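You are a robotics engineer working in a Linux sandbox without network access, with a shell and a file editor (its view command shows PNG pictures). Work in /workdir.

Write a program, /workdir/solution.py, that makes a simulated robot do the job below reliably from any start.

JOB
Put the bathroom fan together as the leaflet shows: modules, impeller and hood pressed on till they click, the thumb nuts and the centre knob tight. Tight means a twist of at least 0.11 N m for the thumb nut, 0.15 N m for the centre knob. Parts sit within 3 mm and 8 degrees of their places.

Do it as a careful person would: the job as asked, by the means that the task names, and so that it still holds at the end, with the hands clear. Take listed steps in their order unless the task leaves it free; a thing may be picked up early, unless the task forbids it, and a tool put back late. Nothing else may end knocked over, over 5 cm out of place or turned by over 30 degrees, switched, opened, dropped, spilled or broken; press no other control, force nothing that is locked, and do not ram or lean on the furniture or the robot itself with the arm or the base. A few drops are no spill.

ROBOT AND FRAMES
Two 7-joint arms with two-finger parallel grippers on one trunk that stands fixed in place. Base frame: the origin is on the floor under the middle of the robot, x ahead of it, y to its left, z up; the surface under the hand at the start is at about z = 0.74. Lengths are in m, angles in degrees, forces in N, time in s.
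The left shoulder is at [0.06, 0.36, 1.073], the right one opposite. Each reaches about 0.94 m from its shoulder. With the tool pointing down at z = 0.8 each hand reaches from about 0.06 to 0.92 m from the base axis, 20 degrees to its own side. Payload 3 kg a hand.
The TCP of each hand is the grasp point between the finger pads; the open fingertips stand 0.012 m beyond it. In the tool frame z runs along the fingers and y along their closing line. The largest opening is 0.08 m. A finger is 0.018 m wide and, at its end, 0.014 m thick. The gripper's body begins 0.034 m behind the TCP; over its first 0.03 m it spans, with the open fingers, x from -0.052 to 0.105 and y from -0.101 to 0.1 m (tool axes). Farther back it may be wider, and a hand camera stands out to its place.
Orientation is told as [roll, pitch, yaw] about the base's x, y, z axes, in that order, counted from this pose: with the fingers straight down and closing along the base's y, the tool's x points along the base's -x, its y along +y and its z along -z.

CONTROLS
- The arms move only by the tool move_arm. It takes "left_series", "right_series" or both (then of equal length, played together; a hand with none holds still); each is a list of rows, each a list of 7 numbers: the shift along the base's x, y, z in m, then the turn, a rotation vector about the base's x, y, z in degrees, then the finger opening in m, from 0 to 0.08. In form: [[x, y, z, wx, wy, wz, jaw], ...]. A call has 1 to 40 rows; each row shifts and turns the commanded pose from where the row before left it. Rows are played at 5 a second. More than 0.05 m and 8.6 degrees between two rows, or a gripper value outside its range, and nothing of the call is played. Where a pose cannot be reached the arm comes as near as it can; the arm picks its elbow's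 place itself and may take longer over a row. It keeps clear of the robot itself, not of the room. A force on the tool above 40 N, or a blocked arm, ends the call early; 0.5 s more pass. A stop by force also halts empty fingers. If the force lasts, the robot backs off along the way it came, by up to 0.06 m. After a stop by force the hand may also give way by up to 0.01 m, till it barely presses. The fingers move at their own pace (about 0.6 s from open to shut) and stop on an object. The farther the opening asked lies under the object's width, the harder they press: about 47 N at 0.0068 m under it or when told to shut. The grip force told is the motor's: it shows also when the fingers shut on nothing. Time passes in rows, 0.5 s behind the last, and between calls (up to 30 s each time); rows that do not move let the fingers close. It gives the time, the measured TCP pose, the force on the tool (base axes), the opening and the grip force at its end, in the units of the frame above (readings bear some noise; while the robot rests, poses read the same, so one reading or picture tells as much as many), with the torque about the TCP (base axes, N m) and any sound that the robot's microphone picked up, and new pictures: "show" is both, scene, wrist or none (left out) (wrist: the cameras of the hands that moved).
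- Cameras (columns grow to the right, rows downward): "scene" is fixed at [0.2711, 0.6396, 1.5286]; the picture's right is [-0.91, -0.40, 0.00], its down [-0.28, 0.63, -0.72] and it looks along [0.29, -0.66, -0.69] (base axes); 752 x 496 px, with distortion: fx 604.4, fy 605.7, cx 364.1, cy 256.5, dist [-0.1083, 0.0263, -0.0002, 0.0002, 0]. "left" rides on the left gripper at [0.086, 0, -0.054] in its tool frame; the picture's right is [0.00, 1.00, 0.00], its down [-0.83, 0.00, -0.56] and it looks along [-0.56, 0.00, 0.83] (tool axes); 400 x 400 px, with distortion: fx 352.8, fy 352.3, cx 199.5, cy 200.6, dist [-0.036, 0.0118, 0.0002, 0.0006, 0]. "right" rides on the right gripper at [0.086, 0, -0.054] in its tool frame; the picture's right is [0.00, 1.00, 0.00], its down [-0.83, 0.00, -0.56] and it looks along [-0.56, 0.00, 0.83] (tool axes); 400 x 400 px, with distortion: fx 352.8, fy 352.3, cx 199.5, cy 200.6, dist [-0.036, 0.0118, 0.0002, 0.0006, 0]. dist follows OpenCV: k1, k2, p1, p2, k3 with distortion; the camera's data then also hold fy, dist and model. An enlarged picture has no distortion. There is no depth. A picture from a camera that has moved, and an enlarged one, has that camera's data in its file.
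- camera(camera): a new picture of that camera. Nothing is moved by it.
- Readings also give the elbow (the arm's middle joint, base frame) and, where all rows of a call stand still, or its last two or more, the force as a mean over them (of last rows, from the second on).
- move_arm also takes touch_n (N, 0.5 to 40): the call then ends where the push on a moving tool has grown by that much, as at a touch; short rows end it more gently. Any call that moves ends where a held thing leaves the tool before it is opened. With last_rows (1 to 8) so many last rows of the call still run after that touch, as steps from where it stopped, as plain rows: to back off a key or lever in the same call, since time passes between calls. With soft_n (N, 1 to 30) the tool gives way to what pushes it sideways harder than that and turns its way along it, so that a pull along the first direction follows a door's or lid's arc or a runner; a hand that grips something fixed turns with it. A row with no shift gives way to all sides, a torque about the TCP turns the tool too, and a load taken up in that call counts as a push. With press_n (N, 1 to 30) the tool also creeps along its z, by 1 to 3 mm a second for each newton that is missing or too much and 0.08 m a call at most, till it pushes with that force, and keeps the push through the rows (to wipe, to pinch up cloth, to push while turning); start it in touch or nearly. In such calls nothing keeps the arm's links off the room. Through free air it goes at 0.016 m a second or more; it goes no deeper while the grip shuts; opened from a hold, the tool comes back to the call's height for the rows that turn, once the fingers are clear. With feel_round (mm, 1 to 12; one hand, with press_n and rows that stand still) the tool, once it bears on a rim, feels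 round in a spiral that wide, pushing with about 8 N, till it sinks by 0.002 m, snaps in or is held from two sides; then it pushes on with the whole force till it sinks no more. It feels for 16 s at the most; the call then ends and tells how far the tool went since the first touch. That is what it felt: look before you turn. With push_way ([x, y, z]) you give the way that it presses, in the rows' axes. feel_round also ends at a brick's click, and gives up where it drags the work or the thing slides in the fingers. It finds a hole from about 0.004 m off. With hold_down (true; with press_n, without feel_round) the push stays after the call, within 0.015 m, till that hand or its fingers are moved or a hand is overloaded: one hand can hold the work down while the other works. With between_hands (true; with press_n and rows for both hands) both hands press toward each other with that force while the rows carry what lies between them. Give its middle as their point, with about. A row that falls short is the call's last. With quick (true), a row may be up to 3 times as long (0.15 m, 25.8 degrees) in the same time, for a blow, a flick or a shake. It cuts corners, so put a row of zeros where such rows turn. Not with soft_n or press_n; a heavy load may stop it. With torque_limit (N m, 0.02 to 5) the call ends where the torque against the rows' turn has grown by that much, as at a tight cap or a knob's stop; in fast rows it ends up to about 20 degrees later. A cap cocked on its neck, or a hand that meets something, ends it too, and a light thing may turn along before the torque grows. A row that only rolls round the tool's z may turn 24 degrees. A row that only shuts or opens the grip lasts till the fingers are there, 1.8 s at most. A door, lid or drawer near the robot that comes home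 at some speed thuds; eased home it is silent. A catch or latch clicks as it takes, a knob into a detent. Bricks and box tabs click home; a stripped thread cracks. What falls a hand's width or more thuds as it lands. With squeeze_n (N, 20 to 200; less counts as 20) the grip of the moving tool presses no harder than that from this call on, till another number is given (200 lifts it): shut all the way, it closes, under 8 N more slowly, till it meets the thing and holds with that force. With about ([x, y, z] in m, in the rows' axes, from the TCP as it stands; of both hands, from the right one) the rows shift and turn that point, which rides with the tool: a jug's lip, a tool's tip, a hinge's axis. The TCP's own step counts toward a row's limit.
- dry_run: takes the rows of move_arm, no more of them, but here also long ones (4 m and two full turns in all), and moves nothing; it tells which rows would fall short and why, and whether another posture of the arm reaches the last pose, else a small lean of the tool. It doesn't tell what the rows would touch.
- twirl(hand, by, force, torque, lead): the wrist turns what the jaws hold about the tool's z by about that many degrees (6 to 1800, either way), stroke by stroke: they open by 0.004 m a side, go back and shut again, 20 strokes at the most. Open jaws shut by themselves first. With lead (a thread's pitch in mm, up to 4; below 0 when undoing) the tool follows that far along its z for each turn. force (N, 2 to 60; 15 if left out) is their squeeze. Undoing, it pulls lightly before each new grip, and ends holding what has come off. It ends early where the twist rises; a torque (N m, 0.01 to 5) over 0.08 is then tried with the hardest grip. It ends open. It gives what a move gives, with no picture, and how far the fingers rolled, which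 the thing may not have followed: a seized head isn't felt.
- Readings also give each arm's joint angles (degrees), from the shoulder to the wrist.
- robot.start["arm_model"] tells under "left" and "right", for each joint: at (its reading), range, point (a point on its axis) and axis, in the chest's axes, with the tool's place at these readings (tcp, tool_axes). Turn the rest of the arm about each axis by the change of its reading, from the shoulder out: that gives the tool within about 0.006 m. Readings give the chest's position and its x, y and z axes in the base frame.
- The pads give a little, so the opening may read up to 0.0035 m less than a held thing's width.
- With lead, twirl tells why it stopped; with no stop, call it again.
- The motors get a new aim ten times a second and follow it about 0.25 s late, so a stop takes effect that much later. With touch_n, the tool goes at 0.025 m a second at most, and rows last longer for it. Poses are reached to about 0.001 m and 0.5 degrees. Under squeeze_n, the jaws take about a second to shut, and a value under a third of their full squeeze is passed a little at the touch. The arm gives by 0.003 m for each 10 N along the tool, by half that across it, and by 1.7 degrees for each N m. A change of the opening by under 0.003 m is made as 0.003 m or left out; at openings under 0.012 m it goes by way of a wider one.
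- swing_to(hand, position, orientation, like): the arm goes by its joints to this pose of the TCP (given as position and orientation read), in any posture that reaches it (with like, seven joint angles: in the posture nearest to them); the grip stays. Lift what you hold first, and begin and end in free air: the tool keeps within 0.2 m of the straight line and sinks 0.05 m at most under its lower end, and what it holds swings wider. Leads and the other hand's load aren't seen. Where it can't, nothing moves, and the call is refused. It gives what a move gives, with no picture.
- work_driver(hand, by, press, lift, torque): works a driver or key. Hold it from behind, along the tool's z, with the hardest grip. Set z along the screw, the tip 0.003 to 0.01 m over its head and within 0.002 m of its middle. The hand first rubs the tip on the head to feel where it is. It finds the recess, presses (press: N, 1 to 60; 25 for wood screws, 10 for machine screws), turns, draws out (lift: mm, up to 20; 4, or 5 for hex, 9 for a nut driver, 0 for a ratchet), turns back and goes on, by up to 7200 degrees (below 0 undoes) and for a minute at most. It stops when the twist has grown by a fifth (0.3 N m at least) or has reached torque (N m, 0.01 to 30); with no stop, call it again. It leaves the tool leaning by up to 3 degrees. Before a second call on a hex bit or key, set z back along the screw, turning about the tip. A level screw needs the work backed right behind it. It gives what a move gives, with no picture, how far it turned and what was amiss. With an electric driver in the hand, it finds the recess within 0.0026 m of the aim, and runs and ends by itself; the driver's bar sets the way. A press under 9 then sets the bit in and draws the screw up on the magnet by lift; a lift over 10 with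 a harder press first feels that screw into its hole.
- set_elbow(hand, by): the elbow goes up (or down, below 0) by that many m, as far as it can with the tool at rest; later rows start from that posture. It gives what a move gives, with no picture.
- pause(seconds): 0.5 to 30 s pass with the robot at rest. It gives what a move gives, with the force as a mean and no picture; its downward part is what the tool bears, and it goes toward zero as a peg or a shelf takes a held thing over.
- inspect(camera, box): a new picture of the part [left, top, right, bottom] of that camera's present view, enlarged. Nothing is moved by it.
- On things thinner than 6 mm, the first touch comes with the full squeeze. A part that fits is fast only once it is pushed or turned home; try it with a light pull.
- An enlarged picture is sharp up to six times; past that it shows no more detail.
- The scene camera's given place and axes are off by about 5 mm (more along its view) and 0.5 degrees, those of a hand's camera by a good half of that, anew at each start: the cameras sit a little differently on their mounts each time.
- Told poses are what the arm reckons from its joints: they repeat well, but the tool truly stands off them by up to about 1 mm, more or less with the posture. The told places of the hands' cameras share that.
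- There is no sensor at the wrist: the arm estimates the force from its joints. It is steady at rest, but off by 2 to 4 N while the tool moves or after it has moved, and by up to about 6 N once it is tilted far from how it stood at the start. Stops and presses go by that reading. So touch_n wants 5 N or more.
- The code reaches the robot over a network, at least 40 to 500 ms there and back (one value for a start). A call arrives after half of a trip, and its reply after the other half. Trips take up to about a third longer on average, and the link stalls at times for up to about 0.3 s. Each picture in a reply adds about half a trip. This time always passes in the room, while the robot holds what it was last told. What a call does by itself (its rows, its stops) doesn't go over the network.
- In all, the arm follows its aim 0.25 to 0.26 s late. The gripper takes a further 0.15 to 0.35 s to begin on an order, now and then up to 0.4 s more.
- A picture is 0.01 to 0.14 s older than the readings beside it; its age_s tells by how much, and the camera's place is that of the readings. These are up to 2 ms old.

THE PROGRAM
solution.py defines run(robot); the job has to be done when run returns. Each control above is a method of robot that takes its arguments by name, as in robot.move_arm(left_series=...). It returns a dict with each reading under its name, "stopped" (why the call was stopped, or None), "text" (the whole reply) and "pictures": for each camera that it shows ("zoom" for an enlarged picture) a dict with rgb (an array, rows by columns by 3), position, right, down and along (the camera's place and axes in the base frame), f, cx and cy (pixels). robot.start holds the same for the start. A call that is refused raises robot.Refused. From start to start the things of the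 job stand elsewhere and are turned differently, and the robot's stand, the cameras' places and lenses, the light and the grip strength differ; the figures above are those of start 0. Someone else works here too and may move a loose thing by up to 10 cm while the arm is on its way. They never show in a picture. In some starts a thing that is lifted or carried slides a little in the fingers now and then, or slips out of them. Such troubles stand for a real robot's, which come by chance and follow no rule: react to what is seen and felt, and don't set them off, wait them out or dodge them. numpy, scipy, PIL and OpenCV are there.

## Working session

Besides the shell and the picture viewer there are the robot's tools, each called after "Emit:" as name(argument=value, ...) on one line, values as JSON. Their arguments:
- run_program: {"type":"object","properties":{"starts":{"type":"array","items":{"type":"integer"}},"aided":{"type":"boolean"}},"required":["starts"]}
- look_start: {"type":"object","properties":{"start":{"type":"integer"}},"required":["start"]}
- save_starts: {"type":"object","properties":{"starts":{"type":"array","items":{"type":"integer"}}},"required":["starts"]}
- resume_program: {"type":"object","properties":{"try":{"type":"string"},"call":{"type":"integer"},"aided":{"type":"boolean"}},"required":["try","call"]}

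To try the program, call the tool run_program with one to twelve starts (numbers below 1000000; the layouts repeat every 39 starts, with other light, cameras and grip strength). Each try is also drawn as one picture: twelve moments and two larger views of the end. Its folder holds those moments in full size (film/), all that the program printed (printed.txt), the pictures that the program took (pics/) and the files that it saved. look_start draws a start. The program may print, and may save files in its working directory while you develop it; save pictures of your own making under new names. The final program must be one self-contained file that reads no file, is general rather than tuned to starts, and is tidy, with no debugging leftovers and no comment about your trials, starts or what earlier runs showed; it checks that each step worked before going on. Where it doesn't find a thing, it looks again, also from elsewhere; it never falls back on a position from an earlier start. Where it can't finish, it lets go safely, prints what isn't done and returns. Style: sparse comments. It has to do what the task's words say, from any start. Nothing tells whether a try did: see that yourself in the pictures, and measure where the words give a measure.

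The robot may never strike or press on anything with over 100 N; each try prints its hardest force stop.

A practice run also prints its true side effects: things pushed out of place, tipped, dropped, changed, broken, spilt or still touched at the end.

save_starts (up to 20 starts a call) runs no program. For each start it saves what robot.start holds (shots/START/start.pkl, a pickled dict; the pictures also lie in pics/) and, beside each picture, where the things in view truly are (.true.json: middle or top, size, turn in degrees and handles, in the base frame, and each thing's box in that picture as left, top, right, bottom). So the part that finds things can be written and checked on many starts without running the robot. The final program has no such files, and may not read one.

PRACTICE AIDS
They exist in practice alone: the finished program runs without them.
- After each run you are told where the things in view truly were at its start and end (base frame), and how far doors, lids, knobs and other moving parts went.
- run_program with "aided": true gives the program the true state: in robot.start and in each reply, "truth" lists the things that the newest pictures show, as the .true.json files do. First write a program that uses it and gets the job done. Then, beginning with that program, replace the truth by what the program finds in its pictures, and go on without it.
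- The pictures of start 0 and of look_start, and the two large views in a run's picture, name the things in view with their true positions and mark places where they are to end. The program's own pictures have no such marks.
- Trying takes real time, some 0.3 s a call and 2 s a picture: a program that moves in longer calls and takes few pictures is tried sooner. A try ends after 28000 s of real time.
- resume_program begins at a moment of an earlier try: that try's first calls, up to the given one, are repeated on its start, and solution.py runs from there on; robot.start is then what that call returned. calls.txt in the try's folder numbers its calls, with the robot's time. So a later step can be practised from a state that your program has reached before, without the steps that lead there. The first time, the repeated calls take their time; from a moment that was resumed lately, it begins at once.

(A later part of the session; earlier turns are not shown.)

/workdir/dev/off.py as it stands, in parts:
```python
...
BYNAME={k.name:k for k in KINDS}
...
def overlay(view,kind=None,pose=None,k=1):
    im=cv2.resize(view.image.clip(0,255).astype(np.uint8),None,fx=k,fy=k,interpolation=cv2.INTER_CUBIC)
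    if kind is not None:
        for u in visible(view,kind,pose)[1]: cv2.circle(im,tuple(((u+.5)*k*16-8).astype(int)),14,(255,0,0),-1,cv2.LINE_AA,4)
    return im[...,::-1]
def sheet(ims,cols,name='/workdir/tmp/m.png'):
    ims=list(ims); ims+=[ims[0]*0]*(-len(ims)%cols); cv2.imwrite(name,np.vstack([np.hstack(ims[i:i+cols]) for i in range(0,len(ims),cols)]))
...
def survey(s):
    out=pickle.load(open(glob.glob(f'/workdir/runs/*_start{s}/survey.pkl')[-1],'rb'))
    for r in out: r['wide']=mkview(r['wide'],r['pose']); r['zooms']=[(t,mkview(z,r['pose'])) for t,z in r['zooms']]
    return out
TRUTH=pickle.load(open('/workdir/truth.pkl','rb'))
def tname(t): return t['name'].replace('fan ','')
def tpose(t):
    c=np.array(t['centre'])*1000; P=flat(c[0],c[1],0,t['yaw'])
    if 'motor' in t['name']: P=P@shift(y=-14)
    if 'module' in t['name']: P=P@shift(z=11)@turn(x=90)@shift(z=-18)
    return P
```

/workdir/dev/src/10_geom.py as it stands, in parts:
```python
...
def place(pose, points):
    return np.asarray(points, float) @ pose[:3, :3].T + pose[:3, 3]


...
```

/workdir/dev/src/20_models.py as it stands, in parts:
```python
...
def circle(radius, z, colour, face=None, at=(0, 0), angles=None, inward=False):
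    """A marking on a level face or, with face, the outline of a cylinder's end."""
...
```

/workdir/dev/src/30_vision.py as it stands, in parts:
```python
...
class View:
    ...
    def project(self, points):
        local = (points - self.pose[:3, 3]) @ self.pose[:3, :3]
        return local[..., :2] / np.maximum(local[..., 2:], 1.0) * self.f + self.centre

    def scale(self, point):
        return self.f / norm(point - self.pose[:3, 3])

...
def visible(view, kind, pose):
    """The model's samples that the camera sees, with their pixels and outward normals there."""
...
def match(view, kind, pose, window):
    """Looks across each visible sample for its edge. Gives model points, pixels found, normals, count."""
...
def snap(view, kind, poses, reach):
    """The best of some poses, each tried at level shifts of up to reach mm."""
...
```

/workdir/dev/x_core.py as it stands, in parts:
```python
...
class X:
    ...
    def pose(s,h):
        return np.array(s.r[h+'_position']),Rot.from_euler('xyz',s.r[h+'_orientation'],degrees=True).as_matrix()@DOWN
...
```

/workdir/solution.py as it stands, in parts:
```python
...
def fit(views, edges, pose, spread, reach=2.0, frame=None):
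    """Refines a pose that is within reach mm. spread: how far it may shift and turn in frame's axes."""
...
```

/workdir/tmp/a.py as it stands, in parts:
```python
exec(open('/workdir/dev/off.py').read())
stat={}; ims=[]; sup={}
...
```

```bash
cd /workdir; cat dev/t_common.py dev/t_phys.py; ls runs | tail -40; cat dev/s2.py
```

```text
import pickle
np.set_printoptions(suppress=True)
LOG=[]
def truth(robot,name,i=0,r=None):
    t=[t for t in (r or robot.start)['truth'] if name in t['name']][i]
    return flat(*(np.array(t['centre'][:2])*1000),0,t['yaw'])
def fmt(p): return f"{np.round(p[:3,3],2)} yaw {heading(p[:3,0]):.2f} lean {lean(p):.2f}"
def draw(name,view,edges=None,pose=None):
    im=cv2.resize(view.rgb,None,fx=1.5,fy=1.5)
    if edges is not None:
        for u in visible(view,edges,pose)[1]: cv2.circle(im,tuple(((u+.5)*1.5*16-8).astype(int)),18,(255,0,0),-1,cv2.LINE_AA,4)
    cv2.imwrite(f'x_{len(LOG):03d}_{name.replace(" ","")}.png',im[...,::-1]); LOG.append(name)
def say(a,tag=''):
    r=a.reply; extra=[l for l in r['text'].split('\n') if not l.startswith(('left_','right_','chest','clock')) and 'allow a turn' not in l]
    print(tag,a.side[0],r['clock'],np.round(a.at,2),r[a.side+'_orientation'],'F',a.force,'T',r[a.side+'_wrist_torque'],'gap',round(a.gap,1),r[a.side+'_finger_force'],extra)
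def seeit(a,name,pose,rad,spread=(5,5,.5,0,0,3),z=5,reach=5):
    v=a.look(pose[:3,3]+Z*z,rad); E=EDGES[name]
    f=fit([v],E,snap(v,E,[pose],reach),spread); draw(name,v,E,f.pose); print('see',name,fmt(f.pose),round(f.support,2),f.seen); return f.pose
def calib(a,P):
    vs=[]
    for yaw,tilt,d in [(0,0,280),(-60,0,280),(-120,5,260),(20,12,260)]:
        a.go(a.facing(P[:3,3],d,yaw*a.sign,tilt)); vs.append(a.look(P[:3,3],110))
    a.mount,P,m=calibrate(vs,EDGES['back plate'],P,a.mount); print('cal',np.round(a.mount[:3,3],2),np.round(rotvec(a.mount),2),fmt(P),m)
    return P
def up(a,z=150): return shift(0,0,z-a.at[2])@a.pose
def txt(a): return [l[:300] for l in a.reply['text'].split('\n') if not l.startswith(('left_','right_','chest','clock')) and 'allow a turn' not in l]
def pick(a,name,G,z,opening,yaw=0,rad=20,squeeze=20,spread=(5,5,.3,0,0,0),zc=5,reach=5):
    a.go(up(a,170),a.facing(G[:3,3]+Z*zc,max(170,rad*3+60),yaw)); B=seeit(a,name,G,rad,spread,zc,reach)
    a.jaw=opening; a.go(tool(*B[:2,3],z+70,yaw)); a.go(tool(*B[:2,3],z,yaw),pace=20,touch_n=15)
    B=seeit(a,name,B,rad,spread,zc,2)
    a.grip(0,squeeze_n=squeeze); say(a,'grip'); H=inv(a.pose)@B
    a.go(up(a,150),pace=30); return H
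def inhand(a,name,H,rad,spread=(2,2,.3,0,0,0),zc=5):
    B=seeit(a,name,a.pose@H,rad,spread,zc,2); H=inv(a.pose)@B; print('H',fmt(H)); return H
def plate(a,P): return seeit(a,'back plate',P,110,(3,3,.3,.05,.05,2),reach=3)
def hold_for(target,H,yaw):
    g=tool(0,0,0,yaw); return shift(*(target-place(g,H[:3,3])))@g
def roll(a,step,n,dz=0,still=0,**o):
    r=a.take(a.robot.move_arm(**{a.side+'_series':[[0,0,dz/1000,0,0,step,a.jaw/1000]]*n+[[0,0,0,0,0,0,a.jaw/1000]]*still},**o)); a.aim=a.pose
    tr=[(t['name'][-5:],t['yaw']) for t in r.get('truth',[]) if np.hypot(*(np.array(t['centre'][:2])*1000-a.at[:2]))<60]
    print('roll',step,n,r['clock'],np.round(a.at,1),r[a.side+'_orientation'],a.force,r[a.side+'_wrist_torque'],round(a.gap,1),r[a.side+'_finger_force'],[t[:110] for t in txt(a) if 'picture' not in t],tr)
def tr(robot,name,i=0):
    t=[t for t in pickle.loads(TRUTH) if name in t['name']][i]
    return flat(*(np.array(t['centre'][:2])*1000),0,t['yaw'])
def push(a,g,z,touch=8,f=35):
    a.heard=''
    a.feel(shift(0,0,z)@g,touch_n=touch); say(a,'touch')
    for k in (15,25,f):
        a.play([a.aim]*4,press_n=min(k,30)); say(a,f'press{k}')
def shove(a,force,k=0.25):
    """steps down with lateral force nulling"""
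    for i in range(12):
        want=min(force,a.force[2]+10); d=np.array([a.force[0]*.12,a.force[1]*.12,-(want-a.force[2])*.3])
        out=(a.at-a.shoulder)[:2]; d[:2]+=out/norm(out)*d[2]*k
        ok=a.play([a.aim,shift(*d)@a.aim]); print('   shove',np.round(a.at,1),a.force,round(a.gap,1),a.note[:150])
        if not ok or 'heard' in a.note or a.force[2]>force-2: break
003_start0
004_start0
005_start0
006_start0
007_start0
008_start0
009_start0
010_start5
011_start5
012_start5
013_start5
014_start5
015_start5
016_start5
017_start5
018_start5
019_start5
020_start5
021_start5
022_start5
023_start5
024_start0
024_start1
024_start10
024_start11
024_start12
024_start2
024_start3
024_start4
024_start6
024_start7
024_start8
024_start9
025_start5
def run(robot):
    L=Arm(robot,'left'); R=Arm(robot,'right'); L.go(tool(450,420,400))
    P=flat(560,-50,0,-90); R.go(up(R,300)); P=calib(R,P); out=[]
    def keep(tag,v): v.image=None; out.append((tag,dict(vars(v))))
    G=np.array([623,-287,75.])
    for yaw,tilt,d in [(0,0,300),(0,-34,300),(90,0,280),(180,0,280),(180,10,170),(90,10,170),(0,10,170),(-60,0,280)]:
        R.go(up(R,280),shift(0,0,280-R.facing(G,d,yaw,tilt)[2,3])@R.facing(G,d,yaw,tilt),R.facing(G,d,yaw,tilt)); keep('hood',R.look(G,150)); keep('grille',R.look(G+Z*15,55))
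    G=np.array([476,-457,9.])
    for yaw,tilt,d in [(0,0,220),(0,-34,220),(90,10,220),(180,10,220)]:
        R.go(up(R,250),shift(0,0,250-R.facing(G,d,yaw,tilt)[2,3])@R.facing(G,d,yaw,tilt),R.facing(G,d,yaw,tilt)); keep('knob',R.look(G,20))
    G=np.array([780,-50,100.])
    R.go(up(R,400))
    for yaw,tilt,d in [(0,-10,560),(50,0,520),(20,15,520)]:
        R.go(R.facing(G,d,yaw,tilt)); keep('leaflet',R.look())
    for t,d in out: d['rgb']=cv2.imencode('.png',d['rgb'])[1]; d['blind']=cv2.imencode('.png',d['blind'])[1]
    pickle.dump(out,open('views.pkl','wb'))
```

```bash
cd /workdir; cat dev/t4.py dev/t5.py dev/t6.py; cat dev/old/40_arm_b.py | head -50; cat shots/0/pics/000_scene.true.json | head -60
```

```text
def run(robot):
    L=Arm(robot,'left'); L.jaw=29
    L.mount=nudge(np.array([-0.58,-1.4,-4.14,.09,-.06,-.01])); P=flat(557.5,-38.5,0,-101)
    L.go(up(L,150),tool(500,100,170,0))
    H=pick(L,'capacitor',tr(robot,'capac'),36,32,0,30,40,zc=17)
    S=place(P,(0,-61,0)); L.go(tool(*S[:2],150),tool(*S[:2],100)); P=plate(L,P); S=place(P,(0,-61,0)); H=inhand(L,'capacitor',H,30,zc=17)
    g=hold_for(S,H,0); L.go(shift(0,0,19)@g,pace=20); draw('ab',L.look(S+Z*15,30)); push(L,g,0); print(fmt(inv(P)@L.pose@H)); draw('in',L.look(S+Z*15,30))
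    L.grip(30); L.go(up(L,150))
    for name,off in (('timer module',(0,0)),('humidity module',(0.,1.2))):
        T=tr(robot,name); yaw=heading(T[:3,0])+90; M=T@shift(z=11)@turn(x=90)@shift(z=-18)
        L.go(L.facing(T[:3,3]+Z*11,190,yaw,10)); v=L.look(T[:3,3]+Z*11,40); f=fit([v],EDGES[name],snap(v,EDGES[name],[M],5),(4,4,.3,0,0,3)); M=f.pose; draw(name,v,EDGES[name],M); print(f.support,fmt(M))
        g=tool(*place(M,(0,7.5,30)),heading(-M[:3,2]),34); L.jaw=50
        L.go(shift(0,0,60)@g); L.go(g,pace=20,touch_n=10); L.grip(0,squeeze_n=30); say(L,'grip'); H=inv(L.pose)@M
        L.go(shift(0,0,70)@L.aim); v=L.look(place(L.pose@H,(0,0,18)),35); f=fit([v],EDGES[name],L.pose@H,(2,2,2,2,2,2)); draw(name,v,EDGES[name],f.pose); print('moved in hand',f.support,fmt(inv(L.pose@H)@f.pose)); H=inv(L.pose)@f.pose
        g=min((flat(530,230,0,k)@inv(H) for k in range(0,360,10)),key=lambda g:abs(L.split(g)[0]+110))
        L.go(shift(0,0,80)@g); say(L,'turned'); L.go(shift(0,0,6)@g); L.feel(shift(0,0,-2)@g,touch_n=5); say(L,'stood'); M=L.pose@H; print(fmt(M))
        L.grip(50); L.go(L.aim@shift(z=-40),shift(0,0,60)@L.aim@shift(z=-40)); M=flat(*M[:2,3],0,heading(M[:3,0]))
        yaw=wrap(heading(M[:3,0])+90+30,180)-30
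        H=pick(L,name,M,34,48,yaw,35,60,(4,4,.3,0,0,3),18)
        H=inhand(L,name,H,30,(2,2,.5,1,1,1),18)
        def goal(): return min((P@shift(*SOCKETS[name],0)@shift(*off)@turn(z=k)@inv(H) for k in (0,180)),key=lambda g:abs(L.split(g)[0]+30))
        L.go(shift(0,0,120)@goal(),shift(0,0,60)@goal()); P=plate(L,P); H=inhand(L,name,H,30,(2,2,.5,1,1,1),18); g=goal(); S=place(P,(*SOCKETS[name],14))
        L.go(shift(0,0,17)@g,pace=20); print('err',L.at-L.aim[:3,3]); draw('ab',L.look(S,30)); push(L,g,0); print(fmt(inv(P)@L.pose@H)); draw('in',L.look(S,30))
        if (L.pose@H)[2,3]>10:
            L.play([L.aim]*2,press_n=30,feel_round=3); say(L,'felt'); print(fmt(inv(P)@L.pose@H))
        L.grip(44); L.go(up(L,150)); P=plate(L,P)
def run(robot):
    L=Arm(robot,'left'); L.jaw=29; R=Arm(robot,'right')
    L.mount=nudge(np.array([-0.58,-1.4,-4.14,.09,-.06,-.01])); P=flat(557.5,-38.5,0,-101)
    L.go(up(L,150),tool(500,100,170,0))
    G=tr(robot,'impel')
    L.go(L.facing(G[:3,3]+Z*15,170,0,28)); draw('side',L.look(G[:3,3]+Z*15,55))
    L.go(L.facing(G[:3,3]+Z*15,230,0,-30)); draw('top',L.look(G[:3,3]+Z*15,55))
    L.go(L.facing(G[:3,3]+Z*15,200,0,0)); B=seeit(L,'impeller',G,30,(5,5,.3,0,0,0),25,6)
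    L.jaw=42; L.go(tool(*B[:2,3],50)); L.feel(tool(*B[:2,3],15),touch_n=5); say(L,'touch'); draw('t',L.look()); L.go(shift(0,0,1)@L.aim); B=seeit(L,'impeller',B,30,(5,5,.3,0,0,0),25,2)
    L.grip(0,squeeze_n=200); say(L,'grip'); H=inv(L.pose)@B; L.go(up(L,150),pace=30); H=inhand(L,'impeller',H,30,zc=25); draw('t',L.look())
    L.go(tool(*P[:2,3],150)); P=plate(L,P); M=seeit(L,'motor',P@shift(z=8.7),75,(2,2,.5,.1,.1,1),15,2)
    g=hold_for(M[:3,3]*(1,1,0),H,0); L.go(shift(0,0,70)@g,pace=20); draw('ab',L.look()); L.feel(shift(0,0,40)@g,touch_n=6); say(L,'touch'); print(fmt(inv(P)@L.pose@H)); shove(L,36); print(fmt(inv(P)@L.pose@H)); draw('in',L.look())
    L.go(shift(0,0,1)@L.pose); L.grip(44); L.go(up(L,150)); draw('done',L.look()); L.go(L.facing(P[:3,3]+Z*45,220,0,28)); draw('side',L.look(P[:3,3]+Z*45,70))
    L.go(up(L,250),tool(420,450,330))
    P=calib(R,P)
    G=tr(robot,'hood'); R.go(up(R,250),R.facing(G[:3,3]+Z*70,300,0,0)); B=seeit(R,'hood',G,150,(5,5,.5,0,0,3),70,5); draw('boss',R.look(B[:3,3]+Z*100,40))
    R.jaw=42; R.go(up(R,200),tool(*B[:2,3],160)); R.go(tool(*B[:2,3],96),touch_n=8); R.grip(0,squeeze_n=200); say(R,'grip'); H=inv(R.pose)@B; draw('held',R.look())
    R.go(up(R,190),pace=20); say(R,'lifted'); draw('held',R.look())
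    g=min((P@turn(z=k)@inv(H) for k in (0,90,180,270)),key=lambda g:abs(R.split(g)[0]))
    R.go(shift(0,0,95)@g,pace=30); draw('held',R.look()); R.go(shift(0,0,26)@g,pace=20); draw('held',R.look()); R.feel(shift(0,0,-2)@g,touch_n=6); say(R,'touch'); print(fmt(inv(P)@R.pose@H)); shove(R,36); print(fmt(inv(P)@R.pose@H))
    R.go(shift(0,0,1)@R.pose); R.grip(44); R.go(up(R,200)); R.go(R.facing(P[:3,3]+Z*40,300,0,20)); draw('hood',R.look()); print(R.mount.tolist(),fmt(P))
def run(robot):
    L=Arm(robot,'left'); R=Arm(robot,'right'); R.jaw=44
    R.mount=nudge(np.array([-1.45,.16,.09,-.42,-.15,-.17])); P=flat(556.8,-39,0,-100.9)
    def hood():
        R.go(up(R,250),R.facing(P[:3,3]+Z*70,300,0,0)); return seeit(R,'hood',P@shift(z=4),150,(5,5,.5,0,0,3),70,3)
    Hd=hood()
    H=pick(R,'filter mat',tr(robot,'mat'),18,62,0,70,40,zc=8); H=inhand(R,'filter mat',H,70,zc=8)
    g=hold_for(Hd[:3,3]*(1,1,0),H,0); R.go(up(R,170)); R.go(shift(0,0,150)@g); draw('ab',R.look()); R.go(shift(0,0,110)@g,pace=20); draw('ab',R.look()); R.feel(shift(0,0,76)@g,touch_n=6); say(R,'touch'); print(fmt(inv(P)@R.pose@H)); shove(R,12); print(fmt(inv(P)@R.pose@H))
    R.go(shift(0,0,.5)@R.pose); R.grip(60); R.go(up(R,200)); R.go(R.facing(P[:3,3]+Z*100,200,0,25)); draw('side',R.look(P[:3,3]+Z*100,70)); R.go(up(R,220),tool(420,-250,220))
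    H=pick(R,'front disc',tr(robot,'disc'),18,54,0,80,40,zc=8); H=inhand(R,'front disc',H,80,zc=8)
    g=hold_for(Hd[:3,3]*(1,1,0),H,0); R.go(up(R,170)); R.go(shift(0,0,150)@g); draw('ab',R.look()); R.go(shift(0,0,130)@g,pace=20); R.feel(shift(0,0,96)@g,touch_n=6); say(R,'touch'); print(fmt(inv(P)@R.pose@H)); shove(R,12); print(fmt(inv(P)@R.pose@H)); draw('in',R.look())
    R.go(shift(0,0,.5)@R.pose); R.grip(52); R.go(up(R,200)); R.go(R.facing(P[:3,3]+Z*110,160,0,25)); draw('side',R.look(P[:3,3]+Z*115,30)); R.go(up(R,220),tool(470,-450,220))
    H=pick(R,'centre knob',tr(robot,'knob'),16,40,0,25,40,zc=8); H=inhand(R,'centre knob',H,25,zc=8)
    g=hold_for(Hd[:3,3]*(1,1,0),H,0); R.go(up(R,180)); R.go(shift(0,0,160)@g); draw('ab',R.look()); R.go(shift(0,0,131)@g,pace=20); draw('ab',R.look(P[:3,3]+Z*125,30)); R.feel(shift(0,0,112)@g,touch_n=6); say(R,'touch'); print(fmt(inv(P)@R.pose@H)); draw('in',R.look(P[:3,3]+Z*125,30))
    R.grip(34); z=R.at[2]; R.go(tool(*Hd[:2,3],z,200))
    for k in range(6):
        R.jaw=0; R.play([R.aim]*2,squeeze_n=25)
        roll(R,-20,6,dz=-.05,torque_limit=.25,show='wrist');roll(R,-20,6,dz=-.05,torque_limit=.25,show='wrist'); st=R.reply['stopped']
        R.grip(34); R.go(tool(*Hd[:2,3],R.at[2],200)); draw('k',R.look(P[:3,3]+Z*125,30))
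        if st: break
    R.go(up(R,200))

# ---------------------------------------------------------------- one arm and its camera

CAMERA = np.array([[0, -0.828, -0.5607, 86], [1, 0, 0, 0], [0, -0.5607, 0.828, -54], [0, 0, 0, 1]])


class Arm:
    def __init__(self, robot, side):
        self.robot, self.side = robot, side
        self.sign = 1 if side == "left" else -1
        self.shoulder = np.array([60, 360 * self.sign, 333.0])
        self.lens = (robot.start["pictures"].get(side) or robot.camera(camera=side)["pictures"][side])
        self.mount = np.eye(4)
        self.jaw = 80.0
        self.heard = ""
        self.take(robot.start)
        self.aim = self.pose

    def take(self, reply):
        self.reply = reply
        self.pose = shift(*(np.array(reply[self.side + "_position"]) * 1000 - TABLE))
        self.pose[:3, :3] = Rotation.from_euler("xyz", reply[self.side + "_orientation"], degrees=True).as_matrix()
        self.pose = self.pose @ DOWN
        self.gap = reply[self.side + "_finger_gap"] * 1000
        self.force = np.array(reply[self.side + "_wrist_force"])
        self.note = " ".join(row for row in reply["text"].split("\n")
                             if not row.startswith(("left_", "right_", "chest", "clock")) and "allow a turn" not in row)
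        self.heard += self.note
        return reply

    @property
    def at(self):
        return self.pose[:3, 3]

    def split(self, pose):
        """A pose's yaw, counted so that the wrist never turns through its stop, and the tilt that is left."""
        _, _, z, w = Rotation.from_matrix((pose @ DOWN)[:3, :3]).as_quat()
        middle = heading(pose[:3, 3] - self.shoulder) - 45 * self.sign
        yaw = middle + wrap(2 * np.degrees(np.arctan2(z, w)) - middle)
        return yaw, rotvec(turn(z=-yaw) @ pose @ DOWN)

    def path(self, goals, pace):
        poses = [self.aim]
        for goal in goals:
            start = poses[-1]
            a, b = (np.r_[p[:3, 3], np.hstack(self.split(p))] for p in (start, goal))
            n = int(np.ceil(max(1, norm((b - a)[:3]) / pace, norm((b - a)[3:]) / 8)))
            poses += [flat(*v[:4]) @ turn(*v[4:]) @ DOWN for v in np.linspace(a, b, n + 1)[1:]]
        return poses

{"time_s": 0.0, "things": [{"name": "fan back plate", "centre": [0.643, -0.136, 0.758], "size": [0.182, 0.182, 0.037], "yaw": -74.0, "tilt": 0, "foot_top_z": [0.74, 0.777], "box": [289, 206, 398, 283]}, {"name": "rubber bush", "centre": [0.507, 0.246, 0.745], "size": [0.016, 0.016, 0.01], "yaw": -17.0, "tilt": 0, "foot_top_z": [0.74, 0.75], "box": [316, 425, 327, 437]}, {"name": "rubber bush", "centre": [0.482, -0.21, 0.745], "size": [0.016, 0.016, 0.01], "yaw": 127.0, "tilt": 0, "foot_top_z": [0.74, 0.75], "box": [434, 238, 443, 245]}, {"name": "rubber bush", "centre": [0.508, 0.056, 0.745], "size": [0.016, 0.016, 0.01], "yaw": -85.0, "tilt": 0, "foot_top_z": [0.74, 0.75], "box": [368, 331, 377, 342]}, {"name": "fan motor", "centre": [0.659, 0.05, 0.769], "size": [0.114, 0.101, 0.058], "yaw": -90.0, "tilt": 0, "foot_top_z": [0.74, 0.798], "box": [267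, 287, 332, 336]}, {"name": "capacitor", "centre": [0.457, -0.005, 0.757], "size": [0.02, 0.02, 0.034], "yaw": -139.0, "tilt": 0, "foot_top_z": [0.74, 0.774], "box": [408, 304, 421, 326]}, {"name": "filter mat", "centre": [0.864, -0.491, 0.748], "size": [0.12, 0.12, 0.016], "yaw": 101.0, "tilt": 0, "foot_top_z": [0.74, 0.756], "box": [309, 115, 349, 144]}, {"name": "front disc", "centre": [0.486, -0.35, 0.748], "size": [0.144, 0.144, 0.016], "yaw": 80.0, "tilt": 0, "foot_top_z": [0.74, 0.756], "box": [448, 182, 493, 223]}, {"name": "thumb nut", "centre": [0.501, 0.133, 0.746], "size": [0.02, 0.02, 0.012], "yaw": -161.0, "tilt": 0, "foot_top_z": [0.74, 0.752], "box": [351, 366, 364, 380]}, {"name": "thumb nut", "centre": [0.742, 0.102, 0.746], "size": [0.02, 0.02, 0.012], "yaw": 144.0, "tilt": 0, "foot_top_z": [0.74, 0.752], "box": [230, 307, 243, 320]}, {"name": "thumb nut", "centre": [0.525, 0.021, 0.746], "size": [0.02, 0.02, 0.012], "yaw": 91.0, "tilt": 0, "foot_top_z": [0.74, 0.752], "box": [366, 312, 377, 325]}, {"name": "impeller", "centre": [0.732, 0.26, 0.753], "size": [0.094, 0.096, 0.026], "yaw": -150.0, "tilt": 0, "foot_top_z": [0.74, 0.766], "box": [157, 359, 219, 413]}, {"name": "timer module", "centre": [0.743, 0.039, 0.751], "size": [0.036, 0.022, 0.036], "yaw": -174.0, "tilt": 90, "foot_top_z": [0.74, 0.762], "box": [240, 277, 266, 300]}, {"name": "humidity module", "centre": [0.469, -0.158, 0.751], "size": [0.036, 0.022, 0.036], "yaw": -82.0, "tilt": 90, "foot_top_z": [0.74, 0.762], "box": [427, 247, 449, 270]}, {"name": "fan hood", "centre": [0.675, -0.385, 0.801], "size": [0.178, 0.178, 0.122], "yaw": -91.0, "tilt": 0, "foot_top_z": [0.74, 0.862], "box": [324, 113, 416, 204]}, {"name": "centre knob", "centre": [0.491, -0.534, 0.749], "size": [0.026, 0.026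, 0.018], "yaw": 58.0, "tilt": 0, "foot_top_z": [0.74, 0.757]}]}
```

View /workdir/start0/pics/000_scene.png

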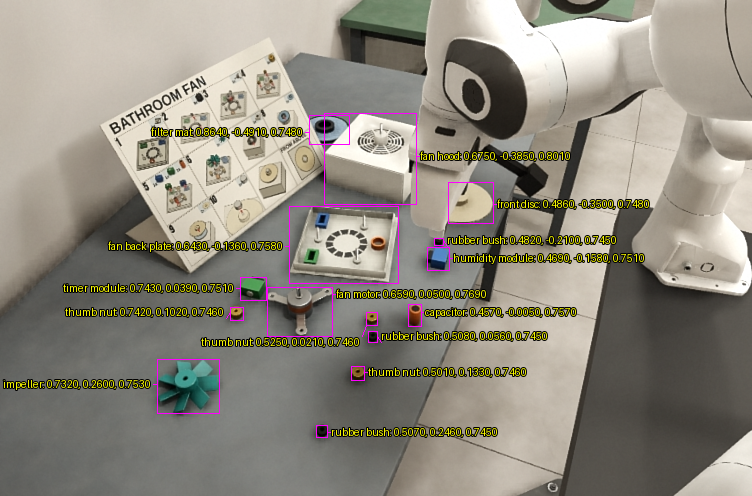

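```bash
cd /workdir; cat > tmp/lay.py <<'E'
exec(open('/workdir/dev/off.py').read())
ims=[]
COL={'back plate':(200,200,200),'hood':(255,255,255),'front disc':(150,200,230),'filter mat':(230,180,120),'impeller':(150,150,0),'timer module':(0,200,0),'humidity module':(255,80,0),'capacitor':(0,60,255),'thumb nut':(0,170,255),'rubber bush':(0,0,0),'motor':(160,160,160),'centre knob':(255,0,255)}
for s in range(39):
    im=np.full((200,400,3),100,np.uint8)
    def px(p): return np.c_[(620-p[:,1])*.3+5,(980-p[:,0])*.3].round().astype(np.int32)
    for t in TRUTH[s]:
        k=BYNAME[tname(t)]
        for so in k.shape.solids: cv2.fillConvexPoly(im,cv2.convexHull(px(place(tpose(t),so))),COL[k.name])
    for sg in (1,-1): cv2.circle(im,tuple(px(np.array([[60,360*sg]]))[0]),int(785*.3),(0,255,255),1)
    cv2.putText(im,str(s),(3,15),0,.5,(255,255,255),1); cv2.rectangle(im,(0,0),(399,199),(0,0,0)); ims.append(im)
sheet(ims,5)
print([ (s,len(TRUTH[s])) for s in range(39) if len(TRUTH[s])!=16])
E
python3 tmp/lay.py
```

```text
Traceback (most recent call last):
  File "/workdir/tmp/lay.py", line 9, in <module>
    for so in k.shape.solids: cv2.fillConvexPoly(im,cv2.convexHull(px(place(tpose(t),so))),COL[k.name])
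                                                                                           ~~~^^^^^^^^
KeyError: 'leaflet'
```

View /workdir/tmp/m.png

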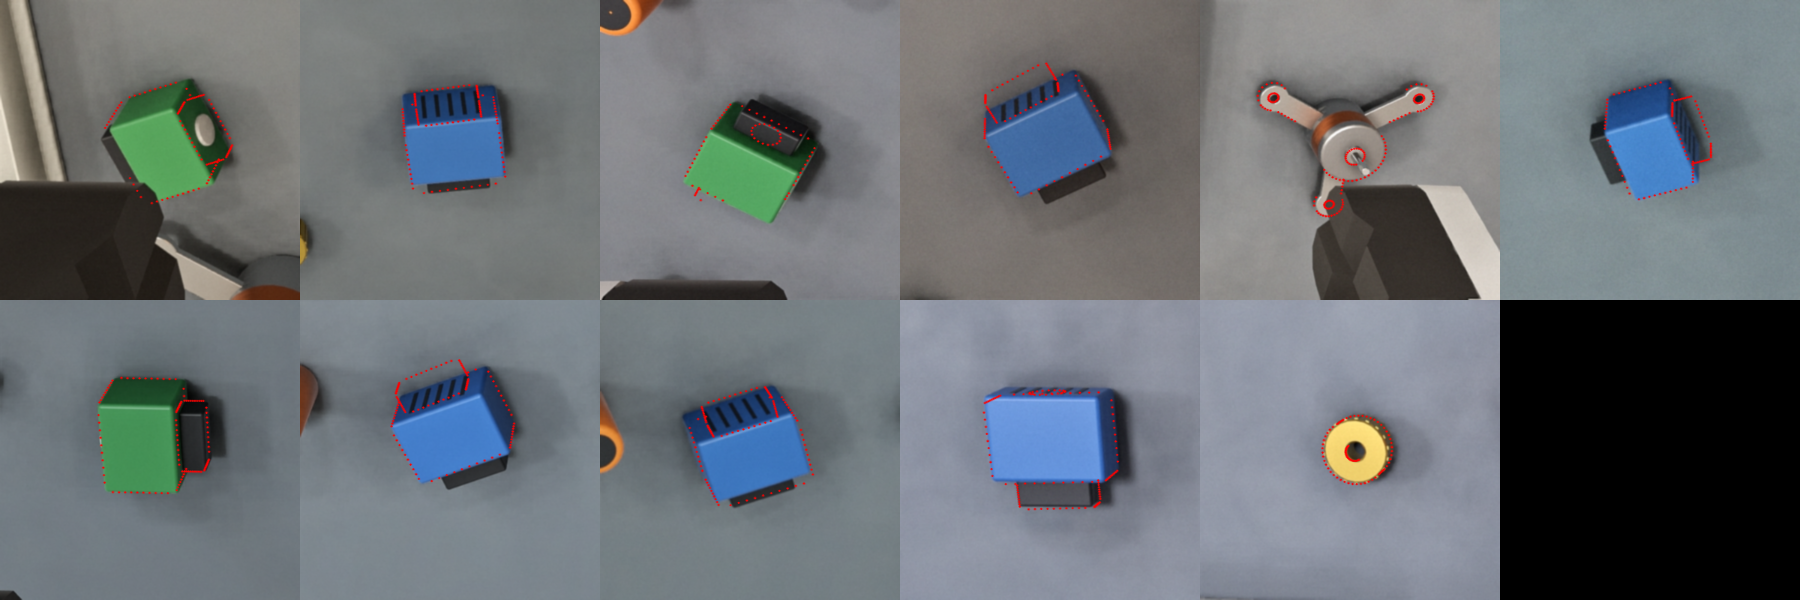

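```bash
cd /workdir; sed -i "s/^COL={/COL={'leaflet':(180,220,255),/" tmp/lay.py; python3 tmp/lay.py
```

```text
[(13, 15)]
```

View /workdir/tmp/m.png

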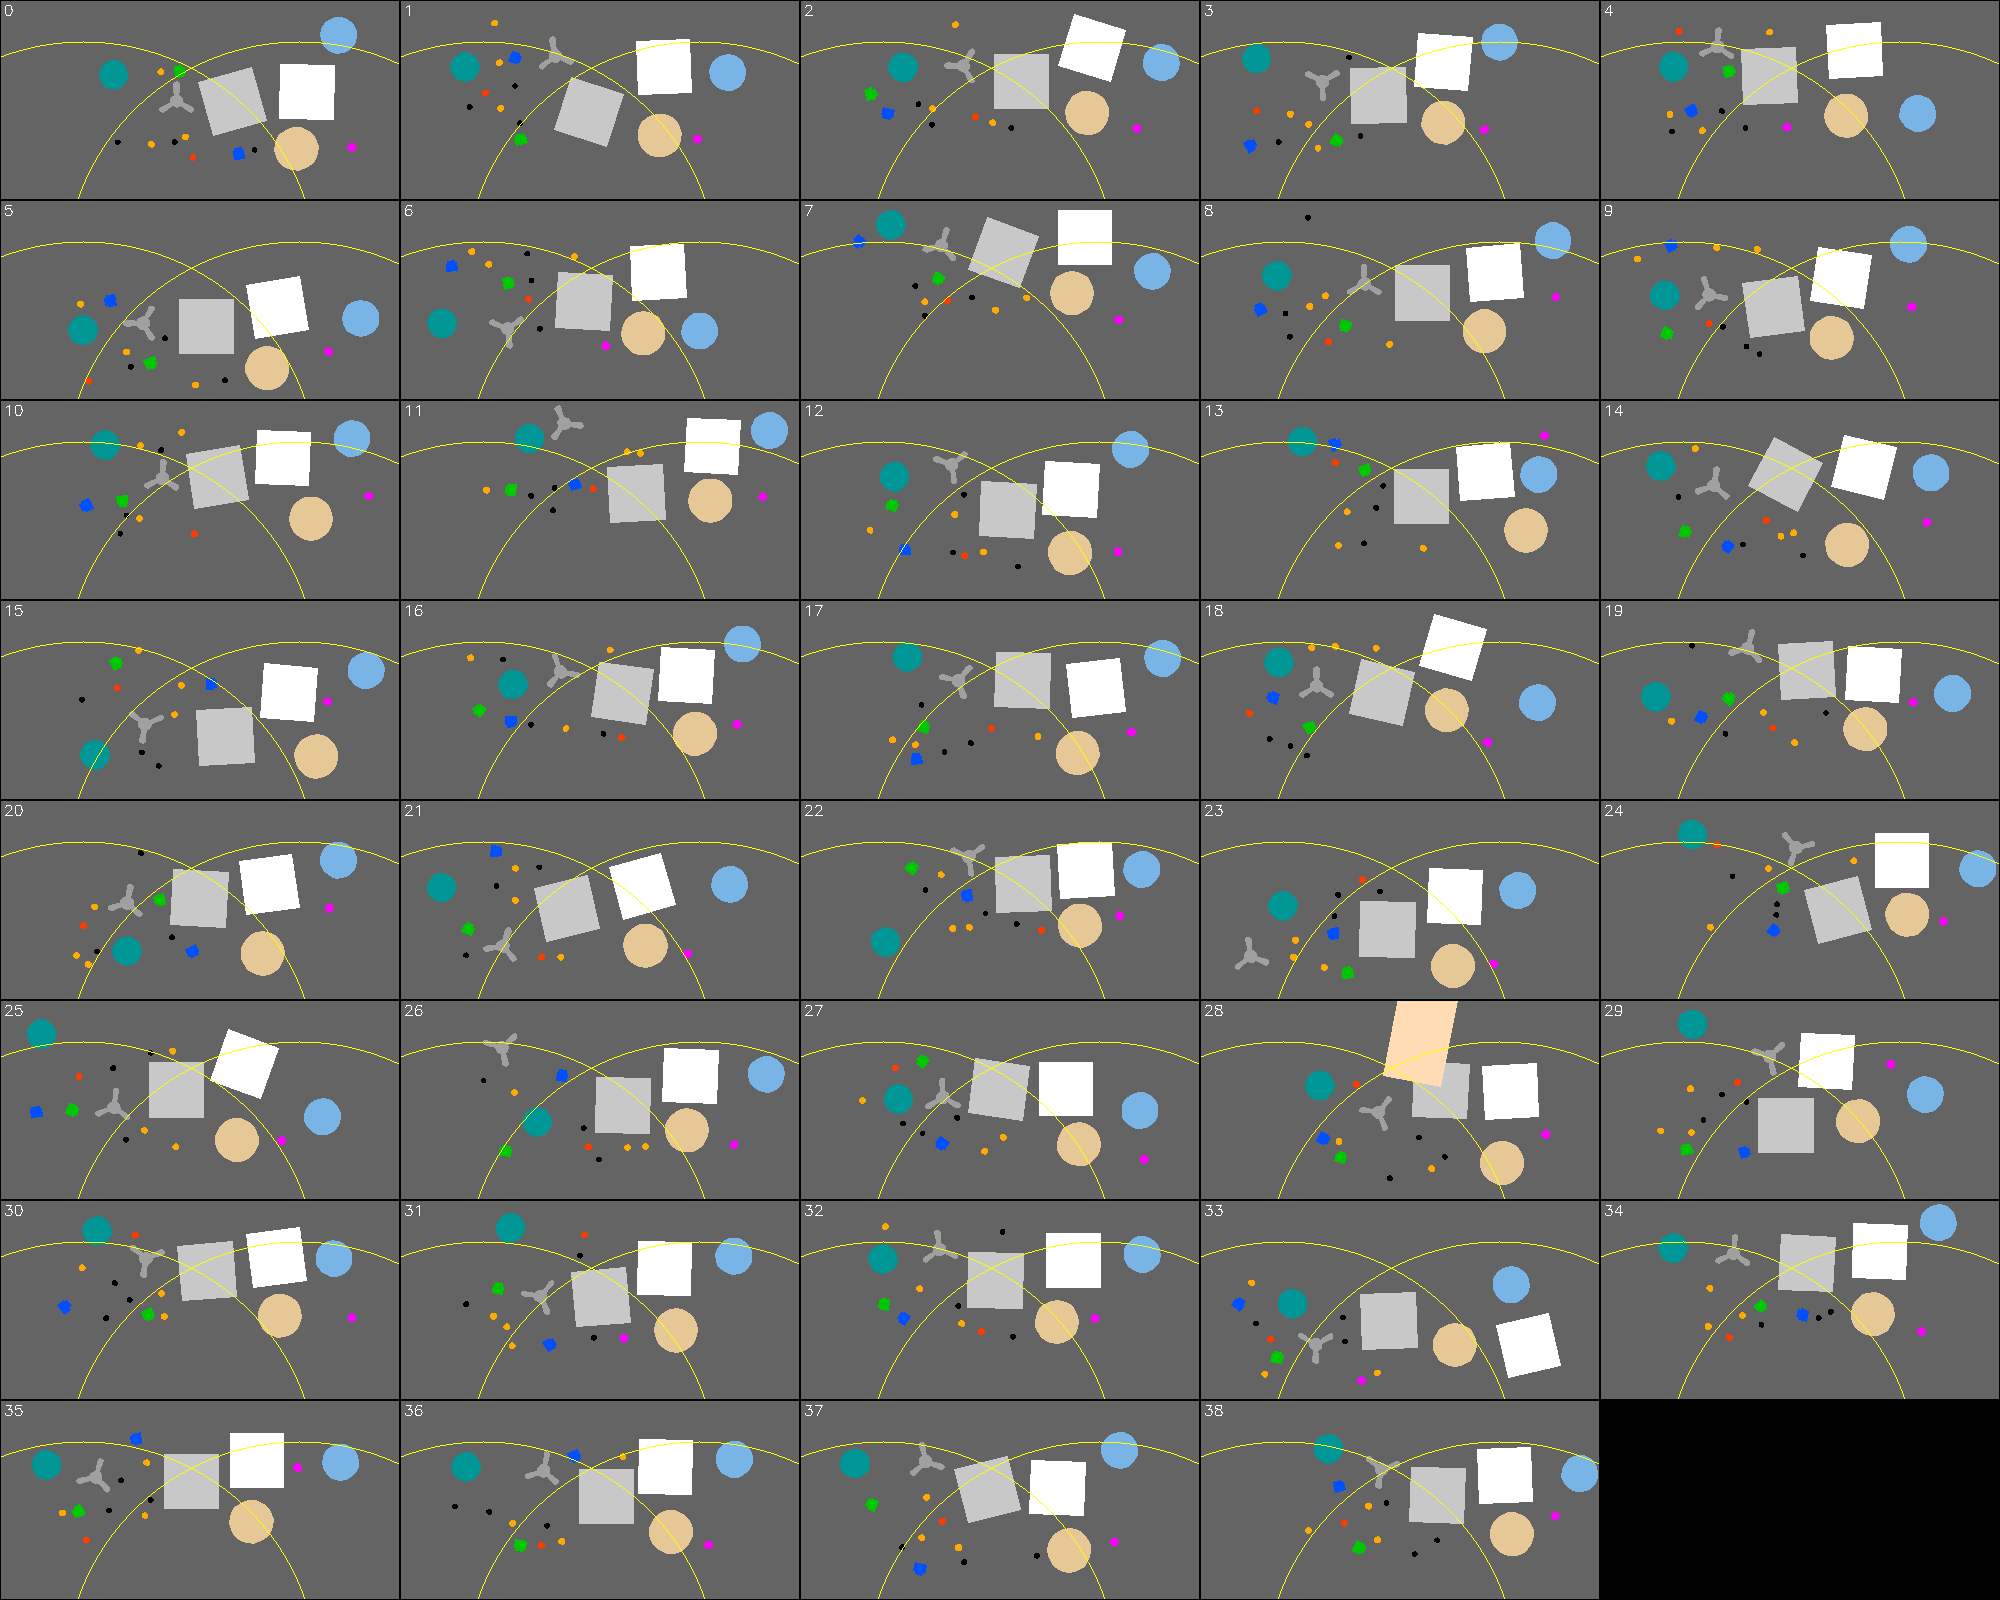

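```bash
cd /workdir; cat > tmp/b.py <<'E'
exec(open('/workdir/dev/off.py').read())
import collections
res=collections.defaultdict(list); ims=[]
for s in [0,1,2,3,4,6,7,8,9,10,11,12]:
    for r in survey(s):
        for t,z in r['zooms']:
            if 'module' not in t['name']: continue
            kind=BYNAME[tname(t)]; P=tpose(t)
            f=fit(z,kind,snap(z,kind,[P],12),(5,5,5,0,0,3),2.5)
            e,px,n=visible(z,kind,f.pose)
            pts,pix,nor,seen=match(z,kind,f.pose,5)
            d=np.sum((pix-z.project(place(f.pose,pts)))*nor,1)/z.scale(f.pose[:3,3])
            for p,q in zip(pts,d):
                key=tuple(round(float(abs(c)),1) if np.isclose(abs(c),[17.55,10.55,9.45,34.55,11.85,4.85,.15,8.85,36.2]).any() else '-' for c in p)
                res[key].append(q)
            print(s,kind.name[:4],round(f.support,2),f.seen,len(pts),round(z.scale(f.pose[:3,3]),1),(f.pose-P)[:3,3].round(1),end=' | ')
            c=z.project(place(f.pose,kind.shape.middle)).astype(int); im=overlay(z,kind,f.pose,2); c*=2
            ims.append(cv2.getRectSubPix(np.ascontiguousarray(im),(480,480),tuple(map(float,c))))
print()
for k,v in res.items(): print(k,len(v),np.percentile(v,(10,25,50,75,90)))
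sheet(ims[:12],4)
E
python3 tmp/b.py
```

```text
0 time 0.69 117 101 3.3 [-2.3  1.1 -2.6] | 0 humi 0.63 103 90 3.6 [-3.  -2.1 -4.1] | 0 time 0.48 110 109 3.3 [-5.8 -4.   1.1] | 0 humi 0.8 101 101 4.1 [-3.  -3.9 -4.5] | 1 time 0.69 102 93 3.8 [-5.   0.2 -2. ] | 1 humi 0.64 104 104 3.1 [-4.9  1.1 -1.5] | 1 time 0.57 114 109 4.0 [-7.9 -1.   4.5] | 1 humi 0.71 111 110 3.2 [-5.4  0.9 -2.7] | 2 time 0.76 116 107 3.7 [ 0.5 -4.   1.3] | 2 humi 0.65 112 105 3.9 [-1.8 -4.4  7. ] | 2 time 0.74 111 108 3.3 [-1.7 -2.2 -0.1] | 2 humi 0.72 111 110 3.6 [-2.5 -3.5  0.9] | 3 time 0.57 115 97 3.6 [0.9 3.8 1.3] | 3 humi 0.68 120 100 4.1 [1.3 3.9 2.7] | 3 time 0.5 113 98 4.0 [ 3.3  4.4 -4.2] | 4 time 0.52 91 83 3.2 [-1.9  4.2  3.2] | 4 humi 0.73 112 101 3.9 [-0.7  2.6  2.6] | 4 time 0.67 104 104 3.4 [ 1.1  1.9 -0.9] | 4 humi 0.58 113 110 3.6 [ 1.5  1.9 -2.3] | 6 time 0.51 113 110 3.4 [-1.8  1.4  1.5] | 6 humi 0.79 102 92 3.4 [-8.5  0.5  9.4] | 6 time 0.54 112 112 3.5 [-3.   2.1  2.7] | 7 time 0.34 110 71 3.3 [-3.7  3.6  0.7] | 7 humi 0.7 111 107 3.1 [-1.  -1.5  2.9] | 7 time 0.62 112 106 3.6 [-0.6 -2.4  4.2] | 7 time 0.66 89 91 3.0 [ 2.7 -2.  -4.7] | 8 time 0.67 112 97 3.5 [-0.3  4.7  5. ] | 8 humi 0.55 110 94 3.8 [-3.4  1.8  6.1] | 8 time 0.55 113 111 4.1 [-1.2  1.6  6.5] | 8 time 0.96 73 66 3.5 [-7.  -9.3  8.2] | 9 time 0.6 120 120 4.1 [-1.9 -3.1  6.7] | 9 humi 0.64 117 109 3.1 [ 2.1 -4.3 -1.3] | 9 time 0.34 96 56 3.6 [ -3.1 -11.3   2.2] | 10 time 0.7 112 97 3.6 [-2.1 -0.3  9. ] | 10 humi 0.63 112 95 3.9 [-1.9 -3.   7.7] | 10 time 0.67 112 104 3.8 [-2.5 -3.8  8.8] | 10 humi 0.74 117 106 3.4 [ 2.1 -1.  -2.1] | 11 time 0.58 112 104 3.5 [-1.6 -1.2 -6.9] | 11 time 0.52 116 110 3.5 [-6.6 -0.6  2.6] | 11 humi 0.65 108 97 3.5 [-7.1  2.5  2.1] | 11 humi 0.68 104 90 3.3 [-2.  -2.5  5.5] | 12 time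 0.7 108 107 3.7 [-5.6  1.1  8.2] | 12 humi 0.58 116 108 3.9 [ 0.2 -2.5 -6. ] | 12 time 0.53 115 108 3.5 [-3.5 -0.9  4.1] | 12 humi 0.57 117 106 3.9 [-1.2  0.1 -0.5] | 
('-', 10.6, 34.5) 364 [-0.16  0.04  0.4   0.67  1.23]
('-', 10.6, 9.4) 281 [0.07 0.19 0.31 0.43 0.6 ]
(17.6, '-', 9.4) 387 [-0.09  0.01  0.07  0.13  0.22]
(17.6, '-', 34.5) 410 [-0.13 -0.01  0.08  0.37  1.02]
(17.6, 10.6, '-') 869 [-0.18 -0.07  0.04  0.12  0.25]
('-', 4.8, 0.1) 406 [-0.17 -0.1  -0.02  0.07  0.31]
(11.8, '-', 0.1) 398 [-0.36 -0.24 -0.13 -0.04  0.08]
(11.8, 4.8, '-') 709 [-0.71 -0.36 -0.13 -0.05  0.02]
('-', '-', 36.2) 254 [-1.04 -0.47  0.28  0.75  1.07]
('-', 4.8, 8.8) 208 [-0.43 -0.26 -0.07  0.15  1.04]
(11.8, '-', 8.8) 228 [-1.18 -0.73 -0.24 -0.01  0.3 ]
```

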